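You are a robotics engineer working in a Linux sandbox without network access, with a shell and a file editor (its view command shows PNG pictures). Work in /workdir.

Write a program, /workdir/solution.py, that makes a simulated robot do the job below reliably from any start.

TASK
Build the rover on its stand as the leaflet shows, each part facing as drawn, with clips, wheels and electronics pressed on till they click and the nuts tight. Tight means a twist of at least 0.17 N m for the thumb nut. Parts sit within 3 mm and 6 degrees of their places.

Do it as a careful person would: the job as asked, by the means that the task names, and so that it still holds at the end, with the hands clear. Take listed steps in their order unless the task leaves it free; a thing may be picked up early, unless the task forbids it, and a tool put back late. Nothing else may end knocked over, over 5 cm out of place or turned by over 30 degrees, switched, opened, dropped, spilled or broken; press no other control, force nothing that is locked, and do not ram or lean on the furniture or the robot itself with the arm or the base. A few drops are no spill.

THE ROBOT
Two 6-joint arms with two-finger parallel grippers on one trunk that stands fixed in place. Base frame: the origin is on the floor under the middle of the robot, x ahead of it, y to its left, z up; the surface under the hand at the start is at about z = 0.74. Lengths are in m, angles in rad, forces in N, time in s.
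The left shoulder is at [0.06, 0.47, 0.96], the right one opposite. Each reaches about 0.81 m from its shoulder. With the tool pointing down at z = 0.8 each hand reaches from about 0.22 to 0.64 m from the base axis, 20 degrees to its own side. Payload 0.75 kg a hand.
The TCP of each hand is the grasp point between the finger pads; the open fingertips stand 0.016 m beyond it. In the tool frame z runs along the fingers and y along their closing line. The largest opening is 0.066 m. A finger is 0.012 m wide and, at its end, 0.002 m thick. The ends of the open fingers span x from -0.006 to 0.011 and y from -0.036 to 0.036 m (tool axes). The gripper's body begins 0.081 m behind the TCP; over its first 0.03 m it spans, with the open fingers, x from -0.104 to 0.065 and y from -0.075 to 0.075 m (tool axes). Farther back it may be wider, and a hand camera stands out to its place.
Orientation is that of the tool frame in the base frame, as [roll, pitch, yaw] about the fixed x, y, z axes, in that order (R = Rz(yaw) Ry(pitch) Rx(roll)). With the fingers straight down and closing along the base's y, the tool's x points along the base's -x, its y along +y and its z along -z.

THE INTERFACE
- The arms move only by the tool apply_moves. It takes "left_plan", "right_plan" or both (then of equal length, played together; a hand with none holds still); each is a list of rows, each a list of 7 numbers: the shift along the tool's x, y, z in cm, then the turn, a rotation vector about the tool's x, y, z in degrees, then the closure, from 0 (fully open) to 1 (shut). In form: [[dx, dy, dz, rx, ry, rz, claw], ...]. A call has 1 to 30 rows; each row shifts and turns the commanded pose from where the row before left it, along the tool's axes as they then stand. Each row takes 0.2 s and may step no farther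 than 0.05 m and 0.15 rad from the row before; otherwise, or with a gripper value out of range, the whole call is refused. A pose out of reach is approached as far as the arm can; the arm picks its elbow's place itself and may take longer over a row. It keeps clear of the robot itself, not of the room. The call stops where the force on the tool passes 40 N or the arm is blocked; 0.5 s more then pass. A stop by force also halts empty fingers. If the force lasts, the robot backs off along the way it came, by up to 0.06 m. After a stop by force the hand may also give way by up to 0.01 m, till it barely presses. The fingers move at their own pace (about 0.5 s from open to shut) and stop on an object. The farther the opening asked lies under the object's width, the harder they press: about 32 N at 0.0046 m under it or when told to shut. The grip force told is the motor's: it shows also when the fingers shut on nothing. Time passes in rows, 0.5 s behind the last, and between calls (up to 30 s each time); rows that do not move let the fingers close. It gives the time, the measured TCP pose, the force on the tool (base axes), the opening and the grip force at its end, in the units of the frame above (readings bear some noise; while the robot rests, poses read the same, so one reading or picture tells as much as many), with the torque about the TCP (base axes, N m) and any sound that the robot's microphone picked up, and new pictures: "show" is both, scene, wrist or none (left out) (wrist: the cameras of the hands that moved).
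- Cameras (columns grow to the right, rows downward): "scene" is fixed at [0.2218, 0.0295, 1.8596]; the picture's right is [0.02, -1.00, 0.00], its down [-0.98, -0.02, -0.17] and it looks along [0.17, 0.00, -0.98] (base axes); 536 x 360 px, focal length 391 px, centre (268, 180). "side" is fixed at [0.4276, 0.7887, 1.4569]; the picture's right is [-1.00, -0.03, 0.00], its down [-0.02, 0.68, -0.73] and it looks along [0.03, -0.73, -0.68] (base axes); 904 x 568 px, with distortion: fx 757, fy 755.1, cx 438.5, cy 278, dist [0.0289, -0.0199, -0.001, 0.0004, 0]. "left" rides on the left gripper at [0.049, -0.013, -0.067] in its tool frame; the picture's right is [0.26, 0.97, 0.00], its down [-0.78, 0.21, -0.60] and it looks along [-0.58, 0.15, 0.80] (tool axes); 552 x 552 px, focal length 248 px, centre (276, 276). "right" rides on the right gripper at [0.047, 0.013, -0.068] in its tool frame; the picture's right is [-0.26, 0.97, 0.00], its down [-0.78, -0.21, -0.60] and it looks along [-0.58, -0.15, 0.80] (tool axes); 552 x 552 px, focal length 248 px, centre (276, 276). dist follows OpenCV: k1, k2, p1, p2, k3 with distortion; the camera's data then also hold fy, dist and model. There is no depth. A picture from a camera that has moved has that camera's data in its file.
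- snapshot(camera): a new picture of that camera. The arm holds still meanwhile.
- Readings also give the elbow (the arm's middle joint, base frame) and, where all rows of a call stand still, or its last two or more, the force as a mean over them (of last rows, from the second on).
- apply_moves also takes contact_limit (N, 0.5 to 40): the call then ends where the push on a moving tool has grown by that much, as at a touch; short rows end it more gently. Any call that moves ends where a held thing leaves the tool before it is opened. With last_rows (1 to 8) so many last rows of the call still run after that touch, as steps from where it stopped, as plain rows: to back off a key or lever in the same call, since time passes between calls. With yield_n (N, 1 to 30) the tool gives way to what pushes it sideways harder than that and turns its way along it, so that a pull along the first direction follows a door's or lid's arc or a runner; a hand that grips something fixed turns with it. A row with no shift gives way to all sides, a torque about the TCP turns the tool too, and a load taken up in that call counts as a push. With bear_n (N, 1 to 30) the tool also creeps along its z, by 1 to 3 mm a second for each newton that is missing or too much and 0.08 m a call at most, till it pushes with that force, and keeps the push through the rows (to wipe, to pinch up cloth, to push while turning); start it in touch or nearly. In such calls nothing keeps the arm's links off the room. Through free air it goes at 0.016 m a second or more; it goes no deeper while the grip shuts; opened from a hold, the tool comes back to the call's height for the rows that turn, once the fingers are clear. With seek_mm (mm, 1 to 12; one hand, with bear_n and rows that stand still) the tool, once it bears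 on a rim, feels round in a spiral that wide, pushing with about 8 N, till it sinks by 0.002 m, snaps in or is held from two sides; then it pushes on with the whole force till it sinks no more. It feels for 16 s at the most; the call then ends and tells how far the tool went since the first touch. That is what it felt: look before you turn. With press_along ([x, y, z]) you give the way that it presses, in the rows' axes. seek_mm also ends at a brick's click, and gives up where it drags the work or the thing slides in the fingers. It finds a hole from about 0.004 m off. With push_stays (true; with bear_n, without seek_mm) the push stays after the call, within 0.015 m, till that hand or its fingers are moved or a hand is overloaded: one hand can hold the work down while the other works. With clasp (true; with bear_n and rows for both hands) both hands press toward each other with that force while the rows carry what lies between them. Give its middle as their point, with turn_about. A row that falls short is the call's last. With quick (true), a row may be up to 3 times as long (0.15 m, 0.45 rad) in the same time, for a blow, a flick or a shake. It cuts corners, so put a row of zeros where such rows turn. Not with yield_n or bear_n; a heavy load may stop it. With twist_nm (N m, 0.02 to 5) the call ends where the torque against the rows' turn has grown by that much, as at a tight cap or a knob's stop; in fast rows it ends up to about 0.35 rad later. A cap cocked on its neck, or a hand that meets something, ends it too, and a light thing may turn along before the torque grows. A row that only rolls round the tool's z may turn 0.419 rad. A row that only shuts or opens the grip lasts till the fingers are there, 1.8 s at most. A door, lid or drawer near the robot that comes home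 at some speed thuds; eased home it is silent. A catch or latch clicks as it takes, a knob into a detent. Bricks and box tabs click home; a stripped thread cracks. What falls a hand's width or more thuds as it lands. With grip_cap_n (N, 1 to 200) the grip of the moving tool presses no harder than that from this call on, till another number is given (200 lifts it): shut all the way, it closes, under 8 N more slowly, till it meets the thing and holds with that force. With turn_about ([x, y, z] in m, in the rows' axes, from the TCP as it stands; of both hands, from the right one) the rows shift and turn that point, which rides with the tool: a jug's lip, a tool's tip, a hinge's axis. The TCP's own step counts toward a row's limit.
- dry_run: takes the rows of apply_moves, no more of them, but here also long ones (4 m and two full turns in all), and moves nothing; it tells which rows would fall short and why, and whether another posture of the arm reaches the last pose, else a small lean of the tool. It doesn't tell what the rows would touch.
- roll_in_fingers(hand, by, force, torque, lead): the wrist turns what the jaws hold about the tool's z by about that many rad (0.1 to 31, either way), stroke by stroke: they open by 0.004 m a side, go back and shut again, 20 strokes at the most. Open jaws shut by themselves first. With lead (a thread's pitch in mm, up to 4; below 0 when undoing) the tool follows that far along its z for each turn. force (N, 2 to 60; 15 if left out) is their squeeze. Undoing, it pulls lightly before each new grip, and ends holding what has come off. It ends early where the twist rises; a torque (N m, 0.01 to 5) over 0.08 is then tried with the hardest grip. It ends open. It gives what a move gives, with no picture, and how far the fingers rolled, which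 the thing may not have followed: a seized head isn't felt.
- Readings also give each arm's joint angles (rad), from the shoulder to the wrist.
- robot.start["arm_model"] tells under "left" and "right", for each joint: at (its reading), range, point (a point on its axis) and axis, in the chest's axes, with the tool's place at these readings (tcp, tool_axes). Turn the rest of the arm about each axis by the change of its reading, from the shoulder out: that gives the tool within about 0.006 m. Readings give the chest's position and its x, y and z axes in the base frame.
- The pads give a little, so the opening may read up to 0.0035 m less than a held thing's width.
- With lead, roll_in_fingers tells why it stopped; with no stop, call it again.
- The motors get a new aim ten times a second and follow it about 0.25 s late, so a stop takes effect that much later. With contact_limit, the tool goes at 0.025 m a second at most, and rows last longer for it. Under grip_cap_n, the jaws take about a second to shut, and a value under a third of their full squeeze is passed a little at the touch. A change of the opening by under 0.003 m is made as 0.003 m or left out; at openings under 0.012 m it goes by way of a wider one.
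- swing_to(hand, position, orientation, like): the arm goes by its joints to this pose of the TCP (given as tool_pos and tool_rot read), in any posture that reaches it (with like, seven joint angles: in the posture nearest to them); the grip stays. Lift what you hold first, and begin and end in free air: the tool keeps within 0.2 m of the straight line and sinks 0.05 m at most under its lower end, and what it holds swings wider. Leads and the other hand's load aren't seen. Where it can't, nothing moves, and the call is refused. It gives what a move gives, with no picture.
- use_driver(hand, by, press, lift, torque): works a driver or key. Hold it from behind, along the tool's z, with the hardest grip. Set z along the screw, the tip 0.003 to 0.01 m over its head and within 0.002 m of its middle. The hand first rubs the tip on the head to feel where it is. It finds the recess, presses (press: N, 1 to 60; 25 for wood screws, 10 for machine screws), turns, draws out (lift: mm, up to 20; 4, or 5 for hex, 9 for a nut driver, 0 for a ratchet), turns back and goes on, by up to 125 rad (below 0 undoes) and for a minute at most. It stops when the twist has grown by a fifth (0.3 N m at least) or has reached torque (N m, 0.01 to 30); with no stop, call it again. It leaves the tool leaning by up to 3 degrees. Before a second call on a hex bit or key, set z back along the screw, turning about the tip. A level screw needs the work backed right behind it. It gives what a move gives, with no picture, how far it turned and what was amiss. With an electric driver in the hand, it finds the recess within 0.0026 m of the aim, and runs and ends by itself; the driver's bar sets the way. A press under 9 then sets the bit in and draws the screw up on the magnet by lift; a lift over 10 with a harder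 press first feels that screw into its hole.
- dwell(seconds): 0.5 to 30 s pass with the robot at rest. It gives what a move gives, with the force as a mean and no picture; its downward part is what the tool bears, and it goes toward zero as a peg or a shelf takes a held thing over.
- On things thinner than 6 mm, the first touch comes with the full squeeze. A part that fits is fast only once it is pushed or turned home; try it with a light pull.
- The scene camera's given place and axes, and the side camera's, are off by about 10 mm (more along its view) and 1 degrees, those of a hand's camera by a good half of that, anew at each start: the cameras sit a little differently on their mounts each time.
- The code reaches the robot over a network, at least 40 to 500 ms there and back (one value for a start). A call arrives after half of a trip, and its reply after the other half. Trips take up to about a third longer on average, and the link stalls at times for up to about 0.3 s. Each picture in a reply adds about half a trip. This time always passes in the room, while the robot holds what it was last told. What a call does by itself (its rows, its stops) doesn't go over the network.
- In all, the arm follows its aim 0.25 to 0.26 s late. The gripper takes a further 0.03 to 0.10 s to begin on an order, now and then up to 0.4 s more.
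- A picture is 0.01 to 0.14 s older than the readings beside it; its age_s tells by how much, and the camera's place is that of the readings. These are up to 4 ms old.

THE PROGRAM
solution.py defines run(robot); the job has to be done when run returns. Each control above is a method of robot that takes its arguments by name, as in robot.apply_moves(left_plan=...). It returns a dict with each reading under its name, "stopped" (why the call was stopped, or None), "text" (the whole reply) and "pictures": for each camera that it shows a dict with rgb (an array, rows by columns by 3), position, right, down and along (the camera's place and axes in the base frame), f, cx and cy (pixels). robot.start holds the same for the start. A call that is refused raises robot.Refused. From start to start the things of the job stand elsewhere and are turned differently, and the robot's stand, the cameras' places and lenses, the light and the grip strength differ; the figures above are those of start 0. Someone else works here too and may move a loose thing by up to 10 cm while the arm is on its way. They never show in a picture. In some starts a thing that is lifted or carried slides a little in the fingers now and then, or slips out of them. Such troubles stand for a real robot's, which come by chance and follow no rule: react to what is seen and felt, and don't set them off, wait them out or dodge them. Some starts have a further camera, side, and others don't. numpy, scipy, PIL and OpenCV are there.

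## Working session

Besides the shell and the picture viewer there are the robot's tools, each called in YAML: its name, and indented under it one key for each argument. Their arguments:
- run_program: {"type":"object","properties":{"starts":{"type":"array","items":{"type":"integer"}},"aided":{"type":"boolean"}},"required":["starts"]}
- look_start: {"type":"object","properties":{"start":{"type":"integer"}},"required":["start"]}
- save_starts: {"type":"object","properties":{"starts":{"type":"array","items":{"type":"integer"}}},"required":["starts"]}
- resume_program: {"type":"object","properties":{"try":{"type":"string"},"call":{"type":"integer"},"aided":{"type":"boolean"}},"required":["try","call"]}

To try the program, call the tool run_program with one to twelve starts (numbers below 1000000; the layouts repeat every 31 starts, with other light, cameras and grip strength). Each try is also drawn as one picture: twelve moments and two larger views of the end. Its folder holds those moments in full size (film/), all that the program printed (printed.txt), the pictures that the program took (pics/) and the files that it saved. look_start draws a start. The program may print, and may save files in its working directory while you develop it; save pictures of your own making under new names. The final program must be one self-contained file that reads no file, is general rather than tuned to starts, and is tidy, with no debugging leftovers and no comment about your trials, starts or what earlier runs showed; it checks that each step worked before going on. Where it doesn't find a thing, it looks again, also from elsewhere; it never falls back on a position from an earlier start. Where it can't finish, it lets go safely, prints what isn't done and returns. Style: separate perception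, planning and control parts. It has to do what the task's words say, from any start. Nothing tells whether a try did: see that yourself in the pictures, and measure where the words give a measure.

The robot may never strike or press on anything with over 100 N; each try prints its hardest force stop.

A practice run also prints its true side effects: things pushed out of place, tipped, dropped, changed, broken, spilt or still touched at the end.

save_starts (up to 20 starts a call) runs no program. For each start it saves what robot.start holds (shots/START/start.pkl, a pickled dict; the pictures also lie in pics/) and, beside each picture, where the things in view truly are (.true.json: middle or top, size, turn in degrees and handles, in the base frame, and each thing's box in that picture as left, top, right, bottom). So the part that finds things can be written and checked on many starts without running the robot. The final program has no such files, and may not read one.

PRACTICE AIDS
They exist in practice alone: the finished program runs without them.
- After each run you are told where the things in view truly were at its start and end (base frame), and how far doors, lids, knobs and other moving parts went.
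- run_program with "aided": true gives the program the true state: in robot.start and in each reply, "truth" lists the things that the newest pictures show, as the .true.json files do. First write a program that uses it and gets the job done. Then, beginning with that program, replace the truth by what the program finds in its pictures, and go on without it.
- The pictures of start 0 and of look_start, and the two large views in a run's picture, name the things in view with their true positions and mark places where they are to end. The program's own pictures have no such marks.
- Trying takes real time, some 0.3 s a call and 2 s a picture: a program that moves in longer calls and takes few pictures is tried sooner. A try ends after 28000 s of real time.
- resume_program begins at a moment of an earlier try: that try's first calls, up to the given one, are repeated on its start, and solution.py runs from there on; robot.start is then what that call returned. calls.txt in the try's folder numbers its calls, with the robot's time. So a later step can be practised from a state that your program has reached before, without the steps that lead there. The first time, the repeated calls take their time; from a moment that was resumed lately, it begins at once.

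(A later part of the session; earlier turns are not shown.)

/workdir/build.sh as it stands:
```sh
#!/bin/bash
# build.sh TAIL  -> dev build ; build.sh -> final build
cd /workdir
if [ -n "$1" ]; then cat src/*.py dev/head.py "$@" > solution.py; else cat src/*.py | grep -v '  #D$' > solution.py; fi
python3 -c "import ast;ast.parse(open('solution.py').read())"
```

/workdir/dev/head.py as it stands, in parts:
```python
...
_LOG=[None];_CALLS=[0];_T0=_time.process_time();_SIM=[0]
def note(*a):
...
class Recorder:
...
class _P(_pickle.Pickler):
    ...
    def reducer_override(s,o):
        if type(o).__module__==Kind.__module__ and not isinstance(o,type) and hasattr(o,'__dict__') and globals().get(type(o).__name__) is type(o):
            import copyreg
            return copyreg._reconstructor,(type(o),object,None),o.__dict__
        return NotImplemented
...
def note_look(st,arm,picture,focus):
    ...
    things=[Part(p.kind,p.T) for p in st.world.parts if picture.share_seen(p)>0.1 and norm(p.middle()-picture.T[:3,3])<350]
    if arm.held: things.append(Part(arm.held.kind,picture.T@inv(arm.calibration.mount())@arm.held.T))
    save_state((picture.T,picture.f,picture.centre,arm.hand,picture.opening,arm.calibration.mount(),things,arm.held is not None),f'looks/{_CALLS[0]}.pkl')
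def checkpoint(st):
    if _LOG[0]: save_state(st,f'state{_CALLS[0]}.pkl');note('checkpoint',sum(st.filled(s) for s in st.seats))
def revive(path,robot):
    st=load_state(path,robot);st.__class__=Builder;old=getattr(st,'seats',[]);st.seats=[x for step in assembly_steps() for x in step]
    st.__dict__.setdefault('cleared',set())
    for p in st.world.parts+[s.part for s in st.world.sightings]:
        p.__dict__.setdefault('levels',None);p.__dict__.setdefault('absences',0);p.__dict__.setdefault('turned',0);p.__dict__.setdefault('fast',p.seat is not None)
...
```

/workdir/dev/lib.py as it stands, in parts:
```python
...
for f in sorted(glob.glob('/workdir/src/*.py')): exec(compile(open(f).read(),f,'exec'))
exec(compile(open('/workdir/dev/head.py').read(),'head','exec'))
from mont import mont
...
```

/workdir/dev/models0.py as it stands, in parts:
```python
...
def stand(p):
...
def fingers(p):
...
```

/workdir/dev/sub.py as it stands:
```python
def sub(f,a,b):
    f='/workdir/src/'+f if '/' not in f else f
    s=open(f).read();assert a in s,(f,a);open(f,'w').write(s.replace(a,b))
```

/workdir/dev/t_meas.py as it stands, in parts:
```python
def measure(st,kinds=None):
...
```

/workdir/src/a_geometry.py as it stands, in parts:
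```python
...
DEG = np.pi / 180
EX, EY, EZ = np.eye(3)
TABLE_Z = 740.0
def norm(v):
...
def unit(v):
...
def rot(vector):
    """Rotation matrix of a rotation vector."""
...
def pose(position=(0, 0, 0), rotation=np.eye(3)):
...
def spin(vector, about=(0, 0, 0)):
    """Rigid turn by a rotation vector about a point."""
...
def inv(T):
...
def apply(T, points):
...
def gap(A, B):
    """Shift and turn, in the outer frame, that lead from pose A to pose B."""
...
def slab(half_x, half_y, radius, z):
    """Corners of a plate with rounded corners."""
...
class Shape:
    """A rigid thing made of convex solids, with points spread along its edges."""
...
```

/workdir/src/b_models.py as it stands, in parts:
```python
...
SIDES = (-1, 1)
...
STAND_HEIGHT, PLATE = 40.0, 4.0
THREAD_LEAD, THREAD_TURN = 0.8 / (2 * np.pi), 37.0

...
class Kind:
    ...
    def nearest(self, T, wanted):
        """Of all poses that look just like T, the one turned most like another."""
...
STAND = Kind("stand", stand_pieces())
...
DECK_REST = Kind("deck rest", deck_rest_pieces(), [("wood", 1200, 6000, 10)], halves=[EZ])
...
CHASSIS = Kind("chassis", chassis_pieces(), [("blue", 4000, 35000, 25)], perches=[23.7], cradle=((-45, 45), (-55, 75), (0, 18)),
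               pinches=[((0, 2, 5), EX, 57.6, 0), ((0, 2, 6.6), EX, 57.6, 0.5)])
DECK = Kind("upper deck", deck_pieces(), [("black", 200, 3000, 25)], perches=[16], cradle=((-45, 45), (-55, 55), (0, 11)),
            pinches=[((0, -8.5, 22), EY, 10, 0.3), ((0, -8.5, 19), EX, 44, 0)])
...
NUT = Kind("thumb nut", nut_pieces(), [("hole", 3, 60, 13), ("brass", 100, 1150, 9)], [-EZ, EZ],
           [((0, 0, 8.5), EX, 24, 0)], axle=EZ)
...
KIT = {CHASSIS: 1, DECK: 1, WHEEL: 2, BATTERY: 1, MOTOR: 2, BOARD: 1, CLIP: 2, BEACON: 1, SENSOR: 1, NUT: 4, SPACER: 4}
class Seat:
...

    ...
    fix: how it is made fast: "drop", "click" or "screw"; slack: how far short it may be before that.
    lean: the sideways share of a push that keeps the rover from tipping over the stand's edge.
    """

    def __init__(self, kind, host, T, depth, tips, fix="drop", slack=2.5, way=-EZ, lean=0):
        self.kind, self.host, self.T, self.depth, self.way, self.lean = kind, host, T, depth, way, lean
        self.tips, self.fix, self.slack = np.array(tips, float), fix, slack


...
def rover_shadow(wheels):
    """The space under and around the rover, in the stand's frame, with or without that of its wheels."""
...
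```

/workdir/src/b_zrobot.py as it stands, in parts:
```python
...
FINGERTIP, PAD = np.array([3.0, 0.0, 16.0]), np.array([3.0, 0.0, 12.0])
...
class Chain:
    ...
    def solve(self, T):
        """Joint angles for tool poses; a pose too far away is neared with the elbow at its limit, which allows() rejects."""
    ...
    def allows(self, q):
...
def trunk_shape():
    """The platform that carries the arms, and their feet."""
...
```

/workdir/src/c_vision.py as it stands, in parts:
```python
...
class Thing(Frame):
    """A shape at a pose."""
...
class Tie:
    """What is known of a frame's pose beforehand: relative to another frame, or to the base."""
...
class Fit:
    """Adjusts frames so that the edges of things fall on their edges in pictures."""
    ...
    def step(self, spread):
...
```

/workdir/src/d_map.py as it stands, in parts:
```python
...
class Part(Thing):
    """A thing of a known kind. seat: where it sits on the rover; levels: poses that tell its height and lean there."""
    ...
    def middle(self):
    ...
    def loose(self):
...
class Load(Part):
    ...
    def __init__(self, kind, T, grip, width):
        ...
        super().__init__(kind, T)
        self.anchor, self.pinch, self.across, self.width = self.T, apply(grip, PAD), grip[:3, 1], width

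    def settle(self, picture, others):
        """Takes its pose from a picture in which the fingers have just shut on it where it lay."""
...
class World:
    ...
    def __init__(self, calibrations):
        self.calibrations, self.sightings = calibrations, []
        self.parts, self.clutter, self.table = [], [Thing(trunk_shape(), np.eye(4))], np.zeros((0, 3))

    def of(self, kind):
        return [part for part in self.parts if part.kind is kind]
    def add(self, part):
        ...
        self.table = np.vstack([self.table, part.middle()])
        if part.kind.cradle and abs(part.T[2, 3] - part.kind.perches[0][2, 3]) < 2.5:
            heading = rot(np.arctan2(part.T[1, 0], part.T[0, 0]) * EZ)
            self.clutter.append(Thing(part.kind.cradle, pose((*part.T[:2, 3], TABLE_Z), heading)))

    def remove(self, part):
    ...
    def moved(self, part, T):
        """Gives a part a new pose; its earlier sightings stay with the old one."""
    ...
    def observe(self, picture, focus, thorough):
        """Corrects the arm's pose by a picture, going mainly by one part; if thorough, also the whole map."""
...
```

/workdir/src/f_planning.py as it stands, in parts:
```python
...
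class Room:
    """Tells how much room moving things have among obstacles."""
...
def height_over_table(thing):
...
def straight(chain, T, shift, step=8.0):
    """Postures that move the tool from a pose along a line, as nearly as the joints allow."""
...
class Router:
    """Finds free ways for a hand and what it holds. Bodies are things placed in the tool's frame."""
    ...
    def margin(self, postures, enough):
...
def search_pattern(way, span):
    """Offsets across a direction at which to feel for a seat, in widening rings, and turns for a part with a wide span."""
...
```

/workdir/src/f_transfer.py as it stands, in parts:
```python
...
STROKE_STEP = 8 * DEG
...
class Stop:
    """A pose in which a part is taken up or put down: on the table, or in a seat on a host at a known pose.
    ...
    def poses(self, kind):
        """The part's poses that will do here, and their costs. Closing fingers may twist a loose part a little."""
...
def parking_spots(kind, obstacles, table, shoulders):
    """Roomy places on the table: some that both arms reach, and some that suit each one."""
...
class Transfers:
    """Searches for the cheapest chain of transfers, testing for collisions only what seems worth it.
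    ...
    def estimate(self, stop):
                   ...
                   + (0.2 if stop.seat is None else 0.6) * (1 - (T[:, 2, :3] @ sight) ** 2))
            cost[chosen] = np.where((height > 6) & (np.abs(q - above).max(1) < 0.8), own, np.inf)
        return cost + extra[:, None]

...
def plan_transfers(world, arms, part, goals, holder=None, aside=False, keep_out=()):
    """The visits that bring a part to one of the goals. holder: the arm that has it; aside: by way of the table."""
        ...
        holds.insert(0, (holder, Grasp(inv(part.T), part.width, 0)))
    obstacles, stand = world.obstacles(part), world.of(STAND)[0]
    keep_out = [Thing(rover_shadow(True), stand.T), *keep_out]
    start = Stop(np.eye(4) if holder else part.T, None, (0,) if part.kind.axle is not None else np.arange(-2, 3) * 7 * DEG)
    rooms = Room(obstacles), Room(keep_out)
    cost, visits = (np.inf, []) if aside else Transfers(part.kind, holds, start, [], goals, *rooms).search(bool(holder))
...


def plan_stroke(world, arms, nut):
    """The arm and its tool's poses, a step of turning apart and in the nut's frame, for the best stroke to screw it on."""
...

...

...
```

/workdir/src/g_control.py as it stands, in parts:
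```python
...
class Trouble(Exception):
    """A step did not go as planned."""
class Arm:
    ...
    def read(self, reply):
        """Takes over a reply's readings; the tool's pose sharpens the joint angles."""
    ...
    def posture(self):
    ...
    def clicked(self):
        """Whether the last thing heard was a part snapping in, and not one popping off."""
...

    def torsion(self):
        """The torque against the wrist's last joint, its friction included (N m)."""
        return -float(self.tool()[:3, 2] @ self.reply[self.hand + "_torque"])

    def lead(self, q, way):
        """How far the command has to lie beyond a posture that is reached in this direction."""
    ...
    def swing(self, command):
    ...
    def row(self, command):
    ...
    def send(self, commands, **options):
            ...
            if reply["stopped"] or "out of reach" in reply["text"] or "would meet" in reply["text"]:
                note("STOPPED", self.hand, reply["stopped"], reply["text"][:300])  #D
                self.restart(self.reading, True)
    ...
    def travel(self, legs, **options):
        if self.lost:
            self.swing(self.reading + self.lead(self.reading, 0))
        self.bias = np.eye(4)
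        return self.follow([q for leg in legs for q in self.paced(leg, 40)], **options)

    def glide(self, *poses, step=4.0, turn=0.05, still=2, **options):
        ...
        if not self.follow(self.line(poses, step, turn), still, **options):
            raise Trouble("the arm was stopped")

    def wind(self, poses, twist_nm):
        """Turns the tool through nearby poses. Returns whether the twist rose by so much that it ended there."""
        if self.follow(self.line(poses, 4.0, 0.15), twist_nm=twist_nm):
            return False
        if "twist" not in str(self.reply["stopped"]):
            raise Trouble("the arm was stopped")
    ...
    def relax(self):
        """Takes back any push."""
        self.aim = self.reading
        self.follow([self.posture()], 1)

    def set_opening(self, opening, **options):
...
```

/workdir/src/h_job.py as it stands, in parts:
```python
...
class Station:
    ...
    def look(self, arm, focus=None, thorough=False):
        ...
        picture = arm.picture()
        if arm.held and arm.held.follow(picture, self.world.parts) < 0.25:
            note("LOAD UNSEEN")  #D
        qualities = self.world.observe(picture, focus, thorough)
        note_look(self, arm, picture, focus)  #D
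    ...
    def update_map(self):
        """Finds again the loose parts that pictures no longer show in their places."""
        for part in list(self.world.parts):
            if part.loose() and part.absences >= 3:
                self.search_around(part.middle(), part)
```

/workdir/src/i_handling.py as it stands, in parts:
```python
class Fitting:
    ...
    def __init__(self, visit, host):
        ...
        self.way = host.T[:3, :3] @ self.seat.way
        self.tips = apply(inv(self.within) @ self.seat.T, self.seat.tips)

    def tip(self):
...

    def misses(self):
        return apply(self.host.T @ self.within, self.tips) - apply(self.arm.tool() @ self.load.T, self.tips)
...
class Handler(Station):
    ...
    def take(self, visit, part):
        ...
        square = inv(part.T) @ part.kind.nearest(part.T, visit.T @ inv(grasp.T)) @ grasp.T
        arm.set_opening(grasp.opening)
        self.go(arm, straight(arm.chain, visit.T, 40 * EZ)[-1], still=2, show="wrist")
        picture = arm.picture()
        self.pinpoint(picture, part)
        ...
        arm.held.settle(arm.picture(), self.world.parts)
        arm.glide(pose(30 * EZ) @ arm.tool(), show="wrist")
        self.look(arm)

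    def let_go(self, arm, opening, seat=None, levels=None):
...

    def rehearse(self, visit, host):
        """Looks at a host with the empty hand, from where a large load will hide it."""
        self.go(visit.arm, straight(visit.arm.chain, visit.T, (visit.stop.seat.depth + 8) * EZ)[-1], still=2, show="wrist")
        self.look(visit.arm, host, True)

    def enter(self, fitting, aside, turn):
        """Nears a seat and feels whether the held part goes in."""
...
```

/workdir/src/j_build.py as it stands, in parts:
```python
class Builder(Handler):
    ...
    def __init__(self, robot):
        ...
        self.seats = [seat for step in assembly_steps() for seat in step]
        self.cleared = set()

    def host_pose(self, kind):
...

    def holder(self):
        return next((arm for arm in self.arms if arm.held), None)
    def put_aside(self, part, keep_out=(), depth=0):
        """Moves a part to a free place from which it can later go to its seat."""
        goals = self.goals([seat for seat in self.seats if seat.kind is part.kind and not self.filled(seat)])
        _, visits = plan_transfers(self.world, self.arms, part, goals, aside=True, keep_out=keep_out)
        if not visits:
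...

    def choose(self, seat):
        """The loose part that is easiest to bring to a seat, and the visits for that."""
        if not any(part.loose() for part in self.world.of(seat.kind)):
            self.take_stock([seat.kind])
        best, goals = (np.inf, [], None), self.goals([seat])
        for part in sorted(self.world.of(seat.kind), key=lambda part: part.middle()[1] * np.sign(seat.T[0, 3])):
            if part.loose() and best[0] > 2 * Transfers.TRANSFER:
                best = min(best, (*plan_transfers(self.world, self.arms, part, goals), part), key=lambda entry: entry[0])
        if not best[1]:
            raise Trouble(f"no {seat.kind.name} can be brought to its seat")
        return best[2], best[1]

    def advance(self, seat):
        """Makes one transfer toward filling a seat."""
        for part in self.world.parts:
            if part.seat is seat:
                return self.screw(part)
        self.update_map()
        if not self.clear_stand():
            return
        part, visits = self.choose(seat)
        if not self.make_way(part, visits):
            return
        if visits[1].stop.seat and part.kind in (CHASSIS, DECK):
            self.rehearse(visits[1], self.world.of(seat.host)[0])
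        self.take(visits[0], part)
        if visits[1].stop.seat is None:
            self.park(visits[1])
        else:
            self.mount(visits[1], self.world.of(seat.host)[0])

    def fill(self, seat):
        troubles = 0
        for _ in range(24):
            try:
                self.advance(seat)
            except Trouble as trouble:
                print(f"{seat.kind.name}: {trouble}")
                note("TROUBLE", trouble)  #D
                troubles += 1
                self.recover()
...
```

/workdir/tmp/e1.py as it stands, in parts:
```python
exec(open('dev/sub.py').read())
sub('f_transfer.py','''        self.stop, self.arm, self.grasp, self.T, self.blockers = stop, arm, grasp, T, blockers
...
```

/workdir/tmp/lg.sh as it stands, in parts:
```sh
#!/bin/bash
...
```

```bash
cd /workdir
python3 - <<'E'
exec(open('dev/sub.py').read())
sub('src/g_control.py','''"twist" not in str(self.reply["stopped"])''','''"torque grew" not in str(self.reply["stopped"])''')
sub('src/g_control.py','''            raise Trouble("the arm was stopped")
        return True
''','''            raise Trouble("the arm was stopped")
        self.relax()
        return True
''')
sub('src/g_control.py','''        self.aim = self.reading
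        self.follow([self.posture()], 1)
''','''        self.aim = self.reading
        self.send([self.reading + self.lead(self.reading, 0)] * 2)
''')
sub('src/g_control.py','''        if self.lost:
            self.swing(self.reading + self.lead(self.reading, 0))
''','''        if self.lost:
            with contextlib.suppress(self.robot.Refused):
                self.swing(self.reading + self.lead(self.reading, 0))
''')
sub('src/g_control.py','''    def torsion(self):
        """The torque against the wrist's last joint, its friction included (N m)."""
        return -float(self.tool()[:3, 2] @ self.reply[self.hand + "_torque"])
''','''    def gripping(self):
        """Whether the fingers are shut on something."""
        return self.closure == 1 and self.opening > 2.5
''')
sub('src/a_geometry.py','import copy\n','import contextlib\nimport copy\n')
sub('src/b_models.py','''        self.tips, self.fix, self.slack = np.array(tips, float), fix, slack
''','''        self.tips, self.fix, self.slack, self.failures = np.array(tips, float), fix, slack, []
''')
sub('src/b_models.py','''keeps the rover from tipping over the stand's edge.
''','''keeps the rover from tipping over the stand's edge.
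    failures: the tool's poses with which a part would not go in.
''')
sub('src/d_map.py','''        self.anchor, self.pinch, self.across, self.width = self.T, apply(grip, PAD), grip[:3, 1], width
''','''        self.anchor, self.pinch, self.across, self.width = self.T, apply(grip, PAD), grip[:3, 1], width
        self.refused = False
''')
sub('src/d_map.py','''        self.parts, self.clutter, self.table = [], [Thing(trunk_shape(), np.eye(4))], np.zeros((0, 3))
''','''        self.parts, self.clutter, self.table = [], [Thing(trunk_shape(), np.eye(4))], np.zeros((0, 3))
        self.around_deck = []
''')
sub('src/d_map.py','''        if part.kind.cradle and abs(part.T[2, 3] - part.kind.perches[0][2, 3]) < 2.5:
            heading = rot(np.arctan2(part.T[1, 0], part.T[0, 0]) * EZ)
            self.clutter.append(Thing(part.kind.cradle, pose((*part.T[:2, 3], TABLE_Z), heading)))
''','''        footing = pose((*part.T[:2, 3], TABLE_Z), rot(np.arctan2(part.T[1, 0], part.T[0, 0]) * EZ))
        if part.kind.cradle and abs(part.T[2, 3] - part.kind.perches[0][2, 3]) < 2.5:
            self.clutter.append(Thing(part.kind.cradle, footing))
        if part.kind is DECK and not self.around_deck:
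            self.around_deck.append(Thing(Shape([(slab(100, 130, 60, (0, 15)), "wood")], 8), footing))

    def unsafe(self):
        """Where nothing should be put down: around the rover, and where the deck's rest may lie hidden."""
        return [Thing(rover_shadow(True), self.of(STAND)[0].T)] + self.around_deck * (not self.of(DECK_REST))
''')
sub('src/f_transfer.py','''    obstacles, stand = world.obstacles(part), world.of(STAND)[0]
    keep_out = [Thing(rover_shadow(True), stand.T), *keep_out]
    start = Stop(np.eye(4) if holder else part.T, None, (0,) if part.kind.axle is not None else np.arange(-2, 3) * 7 * DEG)
''','''    obstacles, keep_out = world.obstacles(part), [*world.unsafe(), *keep_out]
    if part.seat:
        start = Stop(part.T @ inv(part.seat.T), part.seat)
    else:
        start = Stop(np.eye(4) if holder else part.T, None, np.arange(-2, 3) * 7 * DEG if part.kind.axle is None else (0,))
''')
sub('src/f_transfer.py','''            cost[chosen] = np.where((height > 6)''','''            for failed in stop.seat.failures if stop.seat else ():
                own = own + 2 * np.exp(-3 * ((T[:, :3, :3] - failed[:3, :3]) ** 2).sum((1, 2)))
            cost[chosen] = np.where((height > 6)''')
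sub('src/f_transfer.py','''def plan_stroke(''','''def plan_unloading(world, arm):
    """A tool pose in which a load, however it hangs in the fingers, is just over a free place; or None."""
    obstacles, tool = world.obstacles(), arm.tool()
    router = Router(arm.chain, arm.bodies(), Room(obstacles))
    spots = parking_spots(arm.held.kind, obstacles + world.unsafe(), world.table, [arm.chain.shoulder] * 2)
    for spot, yaw in itertools.product(spots, (0, 30, -30, 60, -60, 90, -90, 135, -135, 180)):
        T = spin(yaw * DEG * EZ) @ tool
        height = min(height_over_table(Thing(body.shape, T @ body.T)) for body in arm.bodies())
        T = pose([*spot - apply(T @ arm.held.T, arm.held.shape.centre)[:2], 2 - height]) @ T
        q = arm.chain.solve(np.array([T, pose(20 * EZ) @ T]))
        if arm.chain.allows(q).all() and router.margin(q, 1) >= 1:
            return T
    return None


def plan_stroke(''')
sub('src/h_job.py','''        if arm.held and arm.held.follow(picture, self.world.parts) < 0.25:
            note("LOAD UNSEEN")  #D
''','''        if arm.held:
            arm.held.absences = (arm.held.absences + 1) * (arm.held.follow(picture, self.world.parts) < 0.22)
            if arm.held.absences: note_look(self, arm, picture, focus); note("LOAD UNSEEN")  #D
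            if not arm.gripping() or arm.held.absences > 1:
                raise Trouble(f"the {arm.held.kind.name} has slipped")
''')
sub('src/h_job.py','''        """Finds again the loose parts that pictures no longer show in their places."""
        for part in list(self.world.parts):
            if part.loose() and part.absences >= 3:''','''        """Finds again the parts that are not fast and that pictures no longer show in their places."""
        for part in list(self.world.parts):
            if part.kind in KIT and not part.fast and part.absences >= 3:''')

s=open('src/i_handling.py').read()
a=s.index('    def enter(');
s=s[:a]+'''    def unload(self, arm):
        """Lays a load down as it hangs in the fingers, and looks how it came to lie."""
        T = plan_unloading(self.world, arm)
        if T is None:
            raise Trouble(f"there is no room to lay the {arm.held.kind.name} down")
        self.go(arm, arm.chain.solve(pose(20 * EZ) @ T))
        arm.close_in(T, PAD, -EZ, [10, 4, 0])
        part = self.let_go(arm, arm.opening + 12)
        self.world.remove(part)
        self.search_around(part.middle())

    def enter(self, fitting, aside, turn):
        """Nears a seat and feels whether the held part goes in."""
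        arm, depth, way = fitting.arm, fitting.seat.depth, fitting.way
        arm.close_in(fitting.aim(depth, aside, turn), fitting.tip(), way, [11, 7], show="wrist")
        self.look(arm, fitting.host)
        self.check_pose(fitting)
        arm.close_in(fitting.aim(depth, aside, turn), fitting.tip(), way, [4.5, 2])
        note("before", fitting.misses().mean(0), gap(arm.tool(), fitting.aim(depth))[3:] / DEG)  #D
        arm.glide(fitting.aim(depth - 7, aside, turn), step=2.5, show="wrist")
        self.look(arm, fitting.host)
        note("probe", aside, round(turn / DEG, 1), fitting.misses().mean(0), fitting.misses() @ way, arm.force)  #D
        return fitting.short() < depth - 2.3

    @staticmethod
    def check_pose(fitting):
        if fitting.strayed():
            raise Trouble(f"the {fitting.seat.kind.name} has shifted in the fingers")

    def slide(self, fitting):
        """Moves a part that has entered its seat on, as far as it goes without force. Returns whether that is home."""
        end = fitting.seat.slack - 2 if fitting.seat.fix == "screw" else 0
        while fitting.short() > end + 1 and not fitting.arm.clicked():
            short = fitting.short()
            fitting.arm.glide(fitting.aim(max(short - 12, end - 3), fitting.aside()), step=3, show="wrist")
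            self.look(fitting.arm, fitting.host)
            note("advance", fitting.misses().mean(0), fitting.misses() @ fitting.way, fitting.arm.force)  #D
            if fitting.short() > short - 2:
                break
        return fitting.short() < fitting.seat.slack

    def press(self, fitting):
        """Pushes harder and harder till the part clicks or something gives way."""
        arm, seat = fitting.arm, fitting.seat
        arm.aim, rest, start = arm.reading, arm.posture(), apply(arm.tool(), PAD)
        for force in (6, 9, 12, 16, 20, 25):
            if arm.clicked() or norm(apply(arm.tool(), PAD) - start) > seat.slack + 2:
                break
            arm.follow([rest], 2, push=force * fitting.host.T[:3, :3] @ (seat.way + seat.lean))
            note("push", force, arm.force, apply(arm.tool(), PAD) - start)  #D

    def back_out(self, fitting):
        """Draws the held part straight out of its seat."""
        arm = fitting.arm
        arm.glide(pose(fitting.way * min(fitting.short() - fitting.seat.depth - 16, 0)) @ arm.tool(), show="wrist")

    def insert(self, fitting):
        """Brings a held part home in its seat, trying places around the likeliest one."""
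        arm, seat, presses = fitting.arm, fitting.seat, 0
        for aside, turn in search_pattern(fitting.way, norm(np.ptp(fitting.tips, axis=0))):
            if self.enter(fitting, aside, turn) and self.slide(fitting):
                if seat.fix != "click":
                    return
                self.press(fitting)
                presses += 1
            if seat.fix == "click" and arm.clicked():
                return
            if presses == 2:
                break
            self.back_out(fitting)
            self.look(arm, fitting.host, True)
        arm.held.refused = True
        seat.failures.append(arm.tool())
        raise Trouble(f"the {seat.kind.name} does not go home in its seat")

    def misfit(self, part, pictures):
        """How well pictures show a part near its seat, its pose, and how far off that is as a share of what is allowed."""
        host, others = self.world.of(part.seat.host)[0], [other for other in self.world.parts if other is not part]
        home, results = part.kind.nearest(host.T @ part.seat.T, part.T), []
        for T, reach, favour in ((home, 3, 0.05), (part.T, 8, 0)):
            trial = Part(part.kind, T)
            fit = Fit([(picture, trial) for picture in pictures], [Tie(trial, reach / 2, reach * 0.6 * DEG)], others).run(reach, 400)
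            results.append((fit.quality(trial)[0] + favour, trial.T))
        quality, T = max(results, key=lambda entry: entry[0])
        miss = gap(home, part.kind.nearest(T, home))
        note("misfit", part.kind.name, len(pictures), round(quality, 2), miss * [1, 1, 1, 57, 57, 57])  #D
        return quality, T, max(norm(miss[:3]) / 3, norm(miss[3:]) / (6 * DEG))

    def confirm(self, arm, part):
        """Makes sure that a part that was let go sits in its seat; in doubt it looks from two more sides."""
        host = self.world.of(part.seat.host)[0]
        pictures = [self.look(arm, host, True)[0]]
        quality, T, share = self.misfit(part, pictures)
        if quality < 0.42 or share > 0.7:
            outward = unit((part.middle() - arm.chain.shoulder) * [1, 1, 0])
            for side in SIDES:
                picture = self.view(arm, part.middle(), 140, unit(0.5 * outward + 0.6 * side * np.cross(EZ, outward) - EZ))
                if picture:
                    self.world.observe(picture, host, True)
                    note_look(self, arm, picture, host)  #D
                    pictures.append(picture)
            quality, T, share = self.misfit(part, pictures)
        if quality < 0.33:
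            self.world.remove(part)
            self.search_around(part.middle())
            raise Trouble(f"the {part.kind.name} is not in its seat")
        if share > 1:
            part.levels = [T]
            self.world.moved(part, T)
            raise Trouble(f"the {part.kind.name} sits askew")

    def mount(self, visit):
        arm, seat, host = visit.arm, visit.stop.seat, self.world.of(visit.stop.seat.host)[0]
        fitting, arm.sounds = Fitting(visit, host), ""
        self.check_pose(fitting)
        self.go(arm, straight(arm.chain, fitting.aim(seat.depth + 12), 10 * EZ)[-1], still=2, show="wrist")
        self.look(arm, host, True)
        self.check_pose(fitting)
        try:
            self.insert(fitting)
        except Trouble:
            if arm.gripping() and not arm.clicked():
                arm.relax()
                self.back_out(fitting)
                raise
        note("seated", fitting.misses().mean(0))  #D
        part = self.let_go(arm, visit.grasp.opening, seat, [host.T @ seat.T])
        if seat.fix == "screw":
            self.look(arm, host, True)
        else:
            self.confirm(arm, part)
            part.fast = seat.fix == "drop" or arm.clicked()

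    def regrip(self, arm, nut, height, path):
        """Takes the open fingers along a path over a nut on its post, and shuts them on it at the end."""
        arm.glide(*(pose((height + 11) * EZ) @ nut.T @ tool for tool in path), step=5, turn=0.15, show="wrist")
        self.look(arm, nut)
        arm.close_in(pose(height * EZ) @ nut.T @ path[-1], PAD, -EZ, [4, 0])
        note("regrip", apply(pose(height * EZ) @ nut.T @ path[-1], PAD) - apply(arm.tool(), PAD))  #D
        arm.set_opening(0)
        if abs(arm.opening - 22.6) > 2.5:
            raise Trouble("the thumb nut is not properly between the fingers")

    def screw(self, nut):
        """Turns a nut that sits on its post till the twist has ended two strokes in a row."""
        arm, stroke = plan_stroke(self.world, self.arms, nut)
        if arm is None:
            raise Trouble("no hand can turn the thumb nut")
        arm.set_opening(32)
        self.go(arm, straight(arm.chain, nut.T @ stroke[0], 25 * EZ)[-1], still=2, show="wrist")
        self.look(arm, nut, True)
        arm.close_in(nut.T @ stroke[0], PAD, -EZ, [19])
        stalls, at = 0, 0
        while stalls < 2:
            if nut.turned > 1.6 * THREAD_TURN:
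                raise Trouble("the thumb nut does not get tight")
            height = max(THREAD_TURN - nut.turned, 0) * THREAD_LEAD + (nut.levels[0] - nut.T)[2, 3] - 0.5
            self.regrip(arm, nut, height, stroke[at::-1])
            stalled = arm.wind(pose((height - 1) * EZ) @ nut.T @ stroke[1:], NUT_TWIST)
            at = int(np.argmin([norm(gap(nut.T @ tool, arm.tool())[3:]) for tool in stroke]))
            stalls, nut.turned = (stalls + 1) * stalled, nut.turned + at * STROKE_STEP
            note("turn", round(nut.turned, 1), stalls, at, apply(pose(height * EZ) @ nut.T @ stroke[at], PAD) - apply(arm.tool(), PAD), round(arm.opening, 1), [(t['yaw'], t['centre'][2]) for t in arm.reply.get('truth', []) if 'nut' in t['name'] and norm(t['centre'][:2] - nut.T[:2, 3] / 1000) < 0.02])  #D
            arm.set_opening(32)
        arm.glide(pose(30 * EZ) @ arm.tool(), show="wrist")
        self.look(arm, nut)
        self.confirm(arm, nut)
        nut.fast = True
'''
s=s.replace('''        self.tips = apply(inv(self.within) @ self.seat.T, self.seat.tips)
''','''        self.tips, self.planned = apply(inv(self.within) @ self.seat.T, self.seat.tips), visit.T
''').replace('''    def misses(self):''','''    def strayed(self):
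        """Whether the part has shifted so much in the fingers that the hand would leave its planned way."""
        miss = gap(self.planned @ pose(PAD), self.aim(0) @ pose(PAD))
        return norm(miss[:3]) > 9 or norm(miss[3:]) > 12 * DEG

    def misses(self):''').replace('''        arm.glide(pose(30 * EZ) @ arm.tool(), show="wrist")
        self.look(arm)
''','''        arm.glide(pose(1.2 * visit.stop.out) @ arm.tool(), show="wrist")
        self.look(arm)
''').replace('''            arm.set_opening(grasp.opening)
            raise Trouble(f"the {part.kind.name} is not properly''','''            arm.set_opening(grasp.opening)
            part.absences = 9
            raise Trouble(f"the {part.kind.name} is not properly''').replace('''    def rehearse(self, visit, host):
        """Looks at a host with the empty hand, from where a large load will hide it."""
        self.go(visit.arm, straight(visit.arm.chain, visit.T, (visit.stop.seat.depth + 8) * EZ)[-1], still=2, show="wrist")
        self.look(visit.arm, host, True)
''','''    def rehearse(self, visit):
        """Looks at a host with the empty hand, from where a large load will hide it."""
        arm, seat = visit.arm, visit.stop.seat
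        arm.set_opening(visit.grasp.opening)
        self.go(arm, straight(arm.chain, visit.T, (seat.depth + 8) * EZ)[-1], still=2, show="wrist")
        self.look(arm, self.world.of(seat.host)[0], True)
''')
open('src/i_handling.py','w').write(s)
sub('src/b_models.py','THREAD_LEAD, THREAD_TURN = 0.8 / (2 * np.pi), 37.0','THREAD_LEAD, THREAD_TURN, NUT_TWIST = 0.8 / (2 * np.pi), 37.0, 0.2')

s=open('src/j_build.py').read()
a=s.index('    def choose(')
s=s[:a]+'''    def choose(self, seat):
        """The part that is easiest to bring to a seat, and the visits for that. One that sits there amiss comes first."""
        if not self.candidates(seat):
            self.take_stock([seat.kind])
        best, goals = (np.inf, [], None), self.goals([seat])
        for part in sorted(self.candidates(seat), key=lambda part: part.middle()[1] * np.sign(seat.T[0, 3])):
            if best[0] > 2 * Transfers.TRANSFER:
                best = min(best, (*plan_transfers(self.world, self.arms, part, goals), part), key=lambda entry: entry[0])
        if not best[1]:
            raise Trouble(f"no {seat.kind.name} can be brought to its seat")
        return best[2], best[1]

    def candidates(self, seat):
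        parts = self.world.of(seat.kind)
        return [part for part in parts if part.seat is seat] or [part for part in parts if part.loose()]

    def put(self, visit):
        if visit.stop.seat:
            self.mount(visit)
        else:
            self.park(visit)

    def go_on_with(self, arm, seat):
        """Finds a new way for a part that is still in a hand."""
        load, due = arm.held, arm.held.kind is seat.kind
        goals = self.goals([seat] if due else self.open_seats(load.kind))
        visits = [] if load.absences else plan_transfers(self.world, self.arms, load, goals, arm, load.refused or not due)[1]
        if visits and not visits[0].blockers:
            self.put(visits[0])
        else:
            self.unload(arm)

    def advance(self, seat):
        """Makes one transfer toward filling a seat."""
        if self.holder():
            return self.go_on_with(self.holder(), seat)
        self.update_map()
        for part in self.world.parts:
            if part.seat is seat and seat.fix == "screw":
                return self.screw(part)
        if self.clear_stand():
            part, visits = self.choose(seat)
            if self.make_way(part, visits):
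                if visits[1].stop.seat and part.kind in (CHASSIS, DECK) and part.loose():
                    self.rehearse(visits[1])
                self.take(visits[0], part)
                self.put(visits[1])

    def recover(self):
        """Gets the empty hands clear after a trouble, and looks for a part that has left the fingers."""
        for arm in self.arms:
            dropped = arm.held is not None and not arm.gripping()
            if arm.lost:
                arm.relax()
            if dropped:
                arm.held = None
            if arm.held is None and arm.closure == 1:
                arm.set_opening(arm.opening + 10)
                arm.glide(pose(30 * EZ) @ arm.tool())
                arm.set_opening(max(arm.opening, 35))
            if dropped:
                self.search_around(apply(arm.tool(), PAD))

    def persist(self, step, done, patience):
        """Repeats a step till it has done its work, recovering from so many troubles. Returns whether it has."""
        troubled = False
        for _ in range(patience + 20):
            if done() or patience < 0:
                break
            try:
                if troubled:
                    self.recover()
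                troubled = False
                step()
            except (Trouble, self.robot.Refused) as trouble:
                print(f"Trouble: {trouble}")
                note("TROUBLE", trouble)  #D
                troubled, patience = True, patience - 1
            if not troubled: checkpoint(self)  #D
        return done()

    def fill(self, seat):
        return self.persist(lambda: self.advance(seat), lambda: self.filled(seat), 8)

    def prepare(self):
        """Calibrates the arms and maps the table. A nut may lie hidden under the deck till that is taken away."""
        if not self.world.sightings:
            self.get_bearings()
        self.take_stock(KIT, (0, 1))
        self.take_stock(set(KIT) - {NUT}, (2,))
        self.prepared = True

    def retire(self):
        """Lays down what a hand still holds, and takes both hands away from the table."""
        self.recover()
        if self.holder():
            self.unload(self.holder())
        for arm in self.arms:
            self.go(arm, arm.home)
        self.retired = True

    def work(self):
        """Builds the rover as far as it can, and tells what is not done."""
        if self.persist(self.prepare, lambda: self.prepared, 3):
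            all(self.fill(seat) for seat in self.seats)
        self.persist(self.retire, lambda: self.retired, 2)
        undone = [seat.kind.name for seat in self.seats if not self.filled(seat)]
        print("Not done: " + ", ".join(undone) if undone else "The rover is built.")


def run(robot):
    Builder(robot).work()
'''
s=s.replace('''        self.cleared = set()
''','''        self.cleared, self.prepared, self.retired = set(), False, False
''').replace('''    def holder(self):''','''    def open_seats(self, kind):
        return [seat for seat in self.seats if seat.kind is kind and not self.filled(seat)]

    def holder(self):''').replace('''        goals = self.goals([seat for seat in self.seats if seat.kind is part.kind and not self.filled(seat)])
''','''        goals = self.goals(self.open_seats(part.kind))
''')
open('src/j_build.py','w').write(s)
sub('dev/head.py',"    st.__dict__.setdefault('cleared',set())\n","    st.__dict__.setdefault('cleared',set());st.world.__dict__.setdefault('around_deck',[]);st.prepared=True;st.retired=False\n")
E
cat > dev/t_full.py <<'E'
def run(robot):
    _LOG[0]=open('log.txt','w');robot=Recorder(robot)
    st=Builder(robot)
    try:
        st.work()
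        if st.world.of(CHASSIS) and st.world.of(CHASSIS)[0].seat and not st.holder():
            measure(st)
            for a in st.arms: st.go(a,a.home)
    except Exception: note(_tb.format_exc());print('FAILED')
E
sed -n 1,12p src/a_geometry.py; grep -n "def slab" -A6 src/a_geometry.py; ./res.py 35:803:14,14
```

```text
"""Builds the rover kit on its stand.

Lengths are in mm and angles in rad; poses are 4 x 4 matrices in the robot's base frame.
Parts: geometry, models of the kit, perception, planning, control, and the job itself.
"""
import contextlib
import copy
import functools
import itertools

import cv2
import numpy as np
133:def slab(half_x, half_y, radius, z):
134-    """Corners of a plate with rounded corners."""
135-    a = (np.arange(4)[:, None] + np.linspace(0, 1, 5)).ravel() * np.pi / 2
136-    sx, sy = np.repeat([1, -1, -1, 1], 5), np.repeat([1, 1, -1, -1], 5)
137-    x, y = sx * (half_x - radius) + radius * np.cos(a), sy * (half_y - radius) + radius * np.sin(a)
138-    return along("z", x, y, np.array(z, float)[:, None])
139-
035_start23 803 1916.0
```

resume_program:
  try: "035_start23"
  call: 803
  aided: true

```text
start 23: the program ran to its end; ended at 2011 s after 43 calls; force stops 0; side effects: none; picture: runs/037_start23/film.png
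truly, at the start (base frame, m): rover chassis middle [0.357, 0.157, 0.784], turned -92.0 degrees; upper deck middle [0.465, -0.215, 0.767], turned 112.0 degrees; rover battery middle [0.28, -0.018, 0.75], turned 21.0 degrees; rover motor middle [0.238, 0.063, 0.751], turned 23.0 degrees; rover motor middle [0.25, -0.149, 0.751], turned 148.0 degrees; tall spacer middle [0.612, 0.25, 0.761], turned -140.0 degrees; tall spacer middle [0.487, 0.151, 0.761], turned -4.0 degrees; tall spacer middle [0.547, 0.078, 0.761], turned 103.0 degrees; tall spacer middle [0.33, 0.336, 0.761], turned 149.0 degrees; rover wheel middle [0.258, 0.294, 0.776], turned -171.0 degrees; motor clip middle [0.335, 0.048, 0.748], turned -112.0 degrees; rover wheel middle [0.267, -0.266, 0.776], turned 30.0 degrees; motor clip middle [0.235, -0.394, 0.748], turned 174.0 degrees; thumb nut middle [0.568, -0.437, 0.746], turned -140.0 degrees; thumb nut middle [0.614, -0.351, 0.746], turned 77.0 degrees; thumb nut middle [0.457, -0.41, 0.746], turned 39.0 degrees
truly, at the end (base frame, m): rover chassis middle [0.425, -0.05, 0.804], turned -90.0 degrees; upper deck middle [0.425, -0.05, 0.842], turned -91.0 degrees; rover battery middle [0.388, -0.049, 0.794], turned 90.0 degrees; rover motor middle [0.451, -0.097, 0.795], turned 99.0 degrees; tall spacer middle [0.353, -0.087, 0.805], turned 108.0 degrees; tall spacer middle [0.498, -0.094, 0.805], turned 106.0 degrees; tall spacer middle [0.499, -0.008, 0.805], turned -59.0 degrees; rover wheel middle [0.474, 0.018, 0.794], turned 174.0 degrees; rover wheel middle [0.474, -0.118, 0.795], turned 0.0 degrees; motor clip middle [0.447, -0.088, 0.802], turned 90.0 degrees; thumb nut middle [0.568, -0.437, 0.746], turned -140.0 degrees; thumb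 nut middle [0.499, -0.007, 0.836], turned 99.0 degrees; thumb nut middle [0.457, -0.41, 0.746], turned 39.0 degrees; thumb nut middle [0.498, -0.093, 0.836], turned -147.0 degrees; control board middle [0.41, -0.538, 0.746], turned 116.0 degrees; signal beacon middle [0.317, -0.382, 0.751], turned -110.0 degrees
```

```bash
cd /workdir && tmp/lg.sh 37 | cut -c1-200 | grep -v "^left\|^right"
```

```text
[803] stroke 1.21 ('left', 11, 30)
[812] regrip [-0.23 -0.26 -0.83]
[814] turn 36.6 0 10 [-0.11 -0.39 0.5 ] 22.5 [(-147.0, 0.837)]
[818] regrip [ 0.84 -0.15 1.93]
[820] turn 38.0 0 10 [-0.2 -0.28 2.11] 22.5 [(133.0, 0.836)]
[824] regrip [-0.51 -0.28 0.02]
[826] turn 39.4 0 10 [-0.3 0.76 0.53] 22.5 [(99.0, 0.836)]
[830] regrip [-0.01 0.07 1.44]
[832] STOPPED left stopped in row 4 (left hand): the torque grew by the amount asked; the commanded pose is now the measured one time_s: 1979.8
[833] turn 39.8 1 3 [ 0.53 -0.15 1.19] 22.4 [(100.0, 0.837)]
[837] regrip [-1.43 0.55 -3.28]
[839] STOPPED left stopped in row 6 (left hand): the torque grew by the amount asked; the commanded pose is now the measured one time_s: 1992.5
[840] turn 40.2 2 3 [-1.23 1.43 -3.12] 22.5 [(99.0, 0.836)]
[843] misfit thumb nut 1 0.75 [ 1.31 -0.95 -1.9 -0.31 0.38 0. ]
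[846] misfit thumb nut 3 0.62 [ 0.22 -0.14 -0.41 0.68 1.18 0. ]
[846] checkpoint 15
```

```bash
cd /workdir && python3 - <<'E'
exec(open('dev/sub.py').read())
sub('src/b_models.py','THREAD_LEAD, THREAD_TURN, NUT_TWIST = 0.8 / (2 * np.pi), 37.0, 0.2','THREAD_LEAD, THREAD_TURN = 0.8 / (2 * np.pi), 37.0\nSEATED_TWIST, TIGHT_TWIST = 0.15, 0.25')
sub('src/i_handling.py','''        """Turns a nut that sits on its post till the twist has ended two strokes in a row."""''','''        """Turns a nut down its post till the twist rises, tightens it, and feels once more that it holds."""''')
sub('src/i_handling.py','''        stalls, at = 0, 0
        while stalls < 2:''','''        stage, at = 0, 0
        while stage < 3:''')
sub('src/i_handling.py','''            stalled = arm.wind(pose((height - 1) * EZ) @ nut.T @ stroke[1:], NUT_TWIST)
''','''            poses = pose((height - 1) * EZ) @ nut.T @ stroke[1:]
            stalled = arm.wind(poses[:5], TIGHT_TWIST) if stage == 1 else arm.wind(poses, SEATED_TWIST)
''')
sub('src/i_handling.py','''            stalls, nut.turned = (stalls + 1) * stalled, nut.turned + at * STROKE_STEP
            note("turn", round(nut.turned, 1), stalls, at,''','''            nut.turned += at * STROKE_STEP
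            stage = stage + 1 if stage == 1 or stalled and nut.turned > 0.8 * THREAD_TURN else 0
            note("turn", round(nut.turned, 1), stalled, stage, at,''')
sub('src/g_control.py','''note("STOPPED", self.hand, reply["stopped"], reply["text"][:300])''','''note("STOPPED", self.hand, reply["stopped"] or reply["text"][:300].replace("\\n", " "))''')
E
./build.sh dev/t_meas.py dev/t_full.py; df -h /workdir | tail -1; du -sh runs; free -m
```

```text
/dev/vda        252G  4.7G   77G   6% /
2.4G	runs
               total        used        free      shared  buff/cache   available
Mem:            3984         366        3599          13         244        3618
Swap:              0           0           0
```

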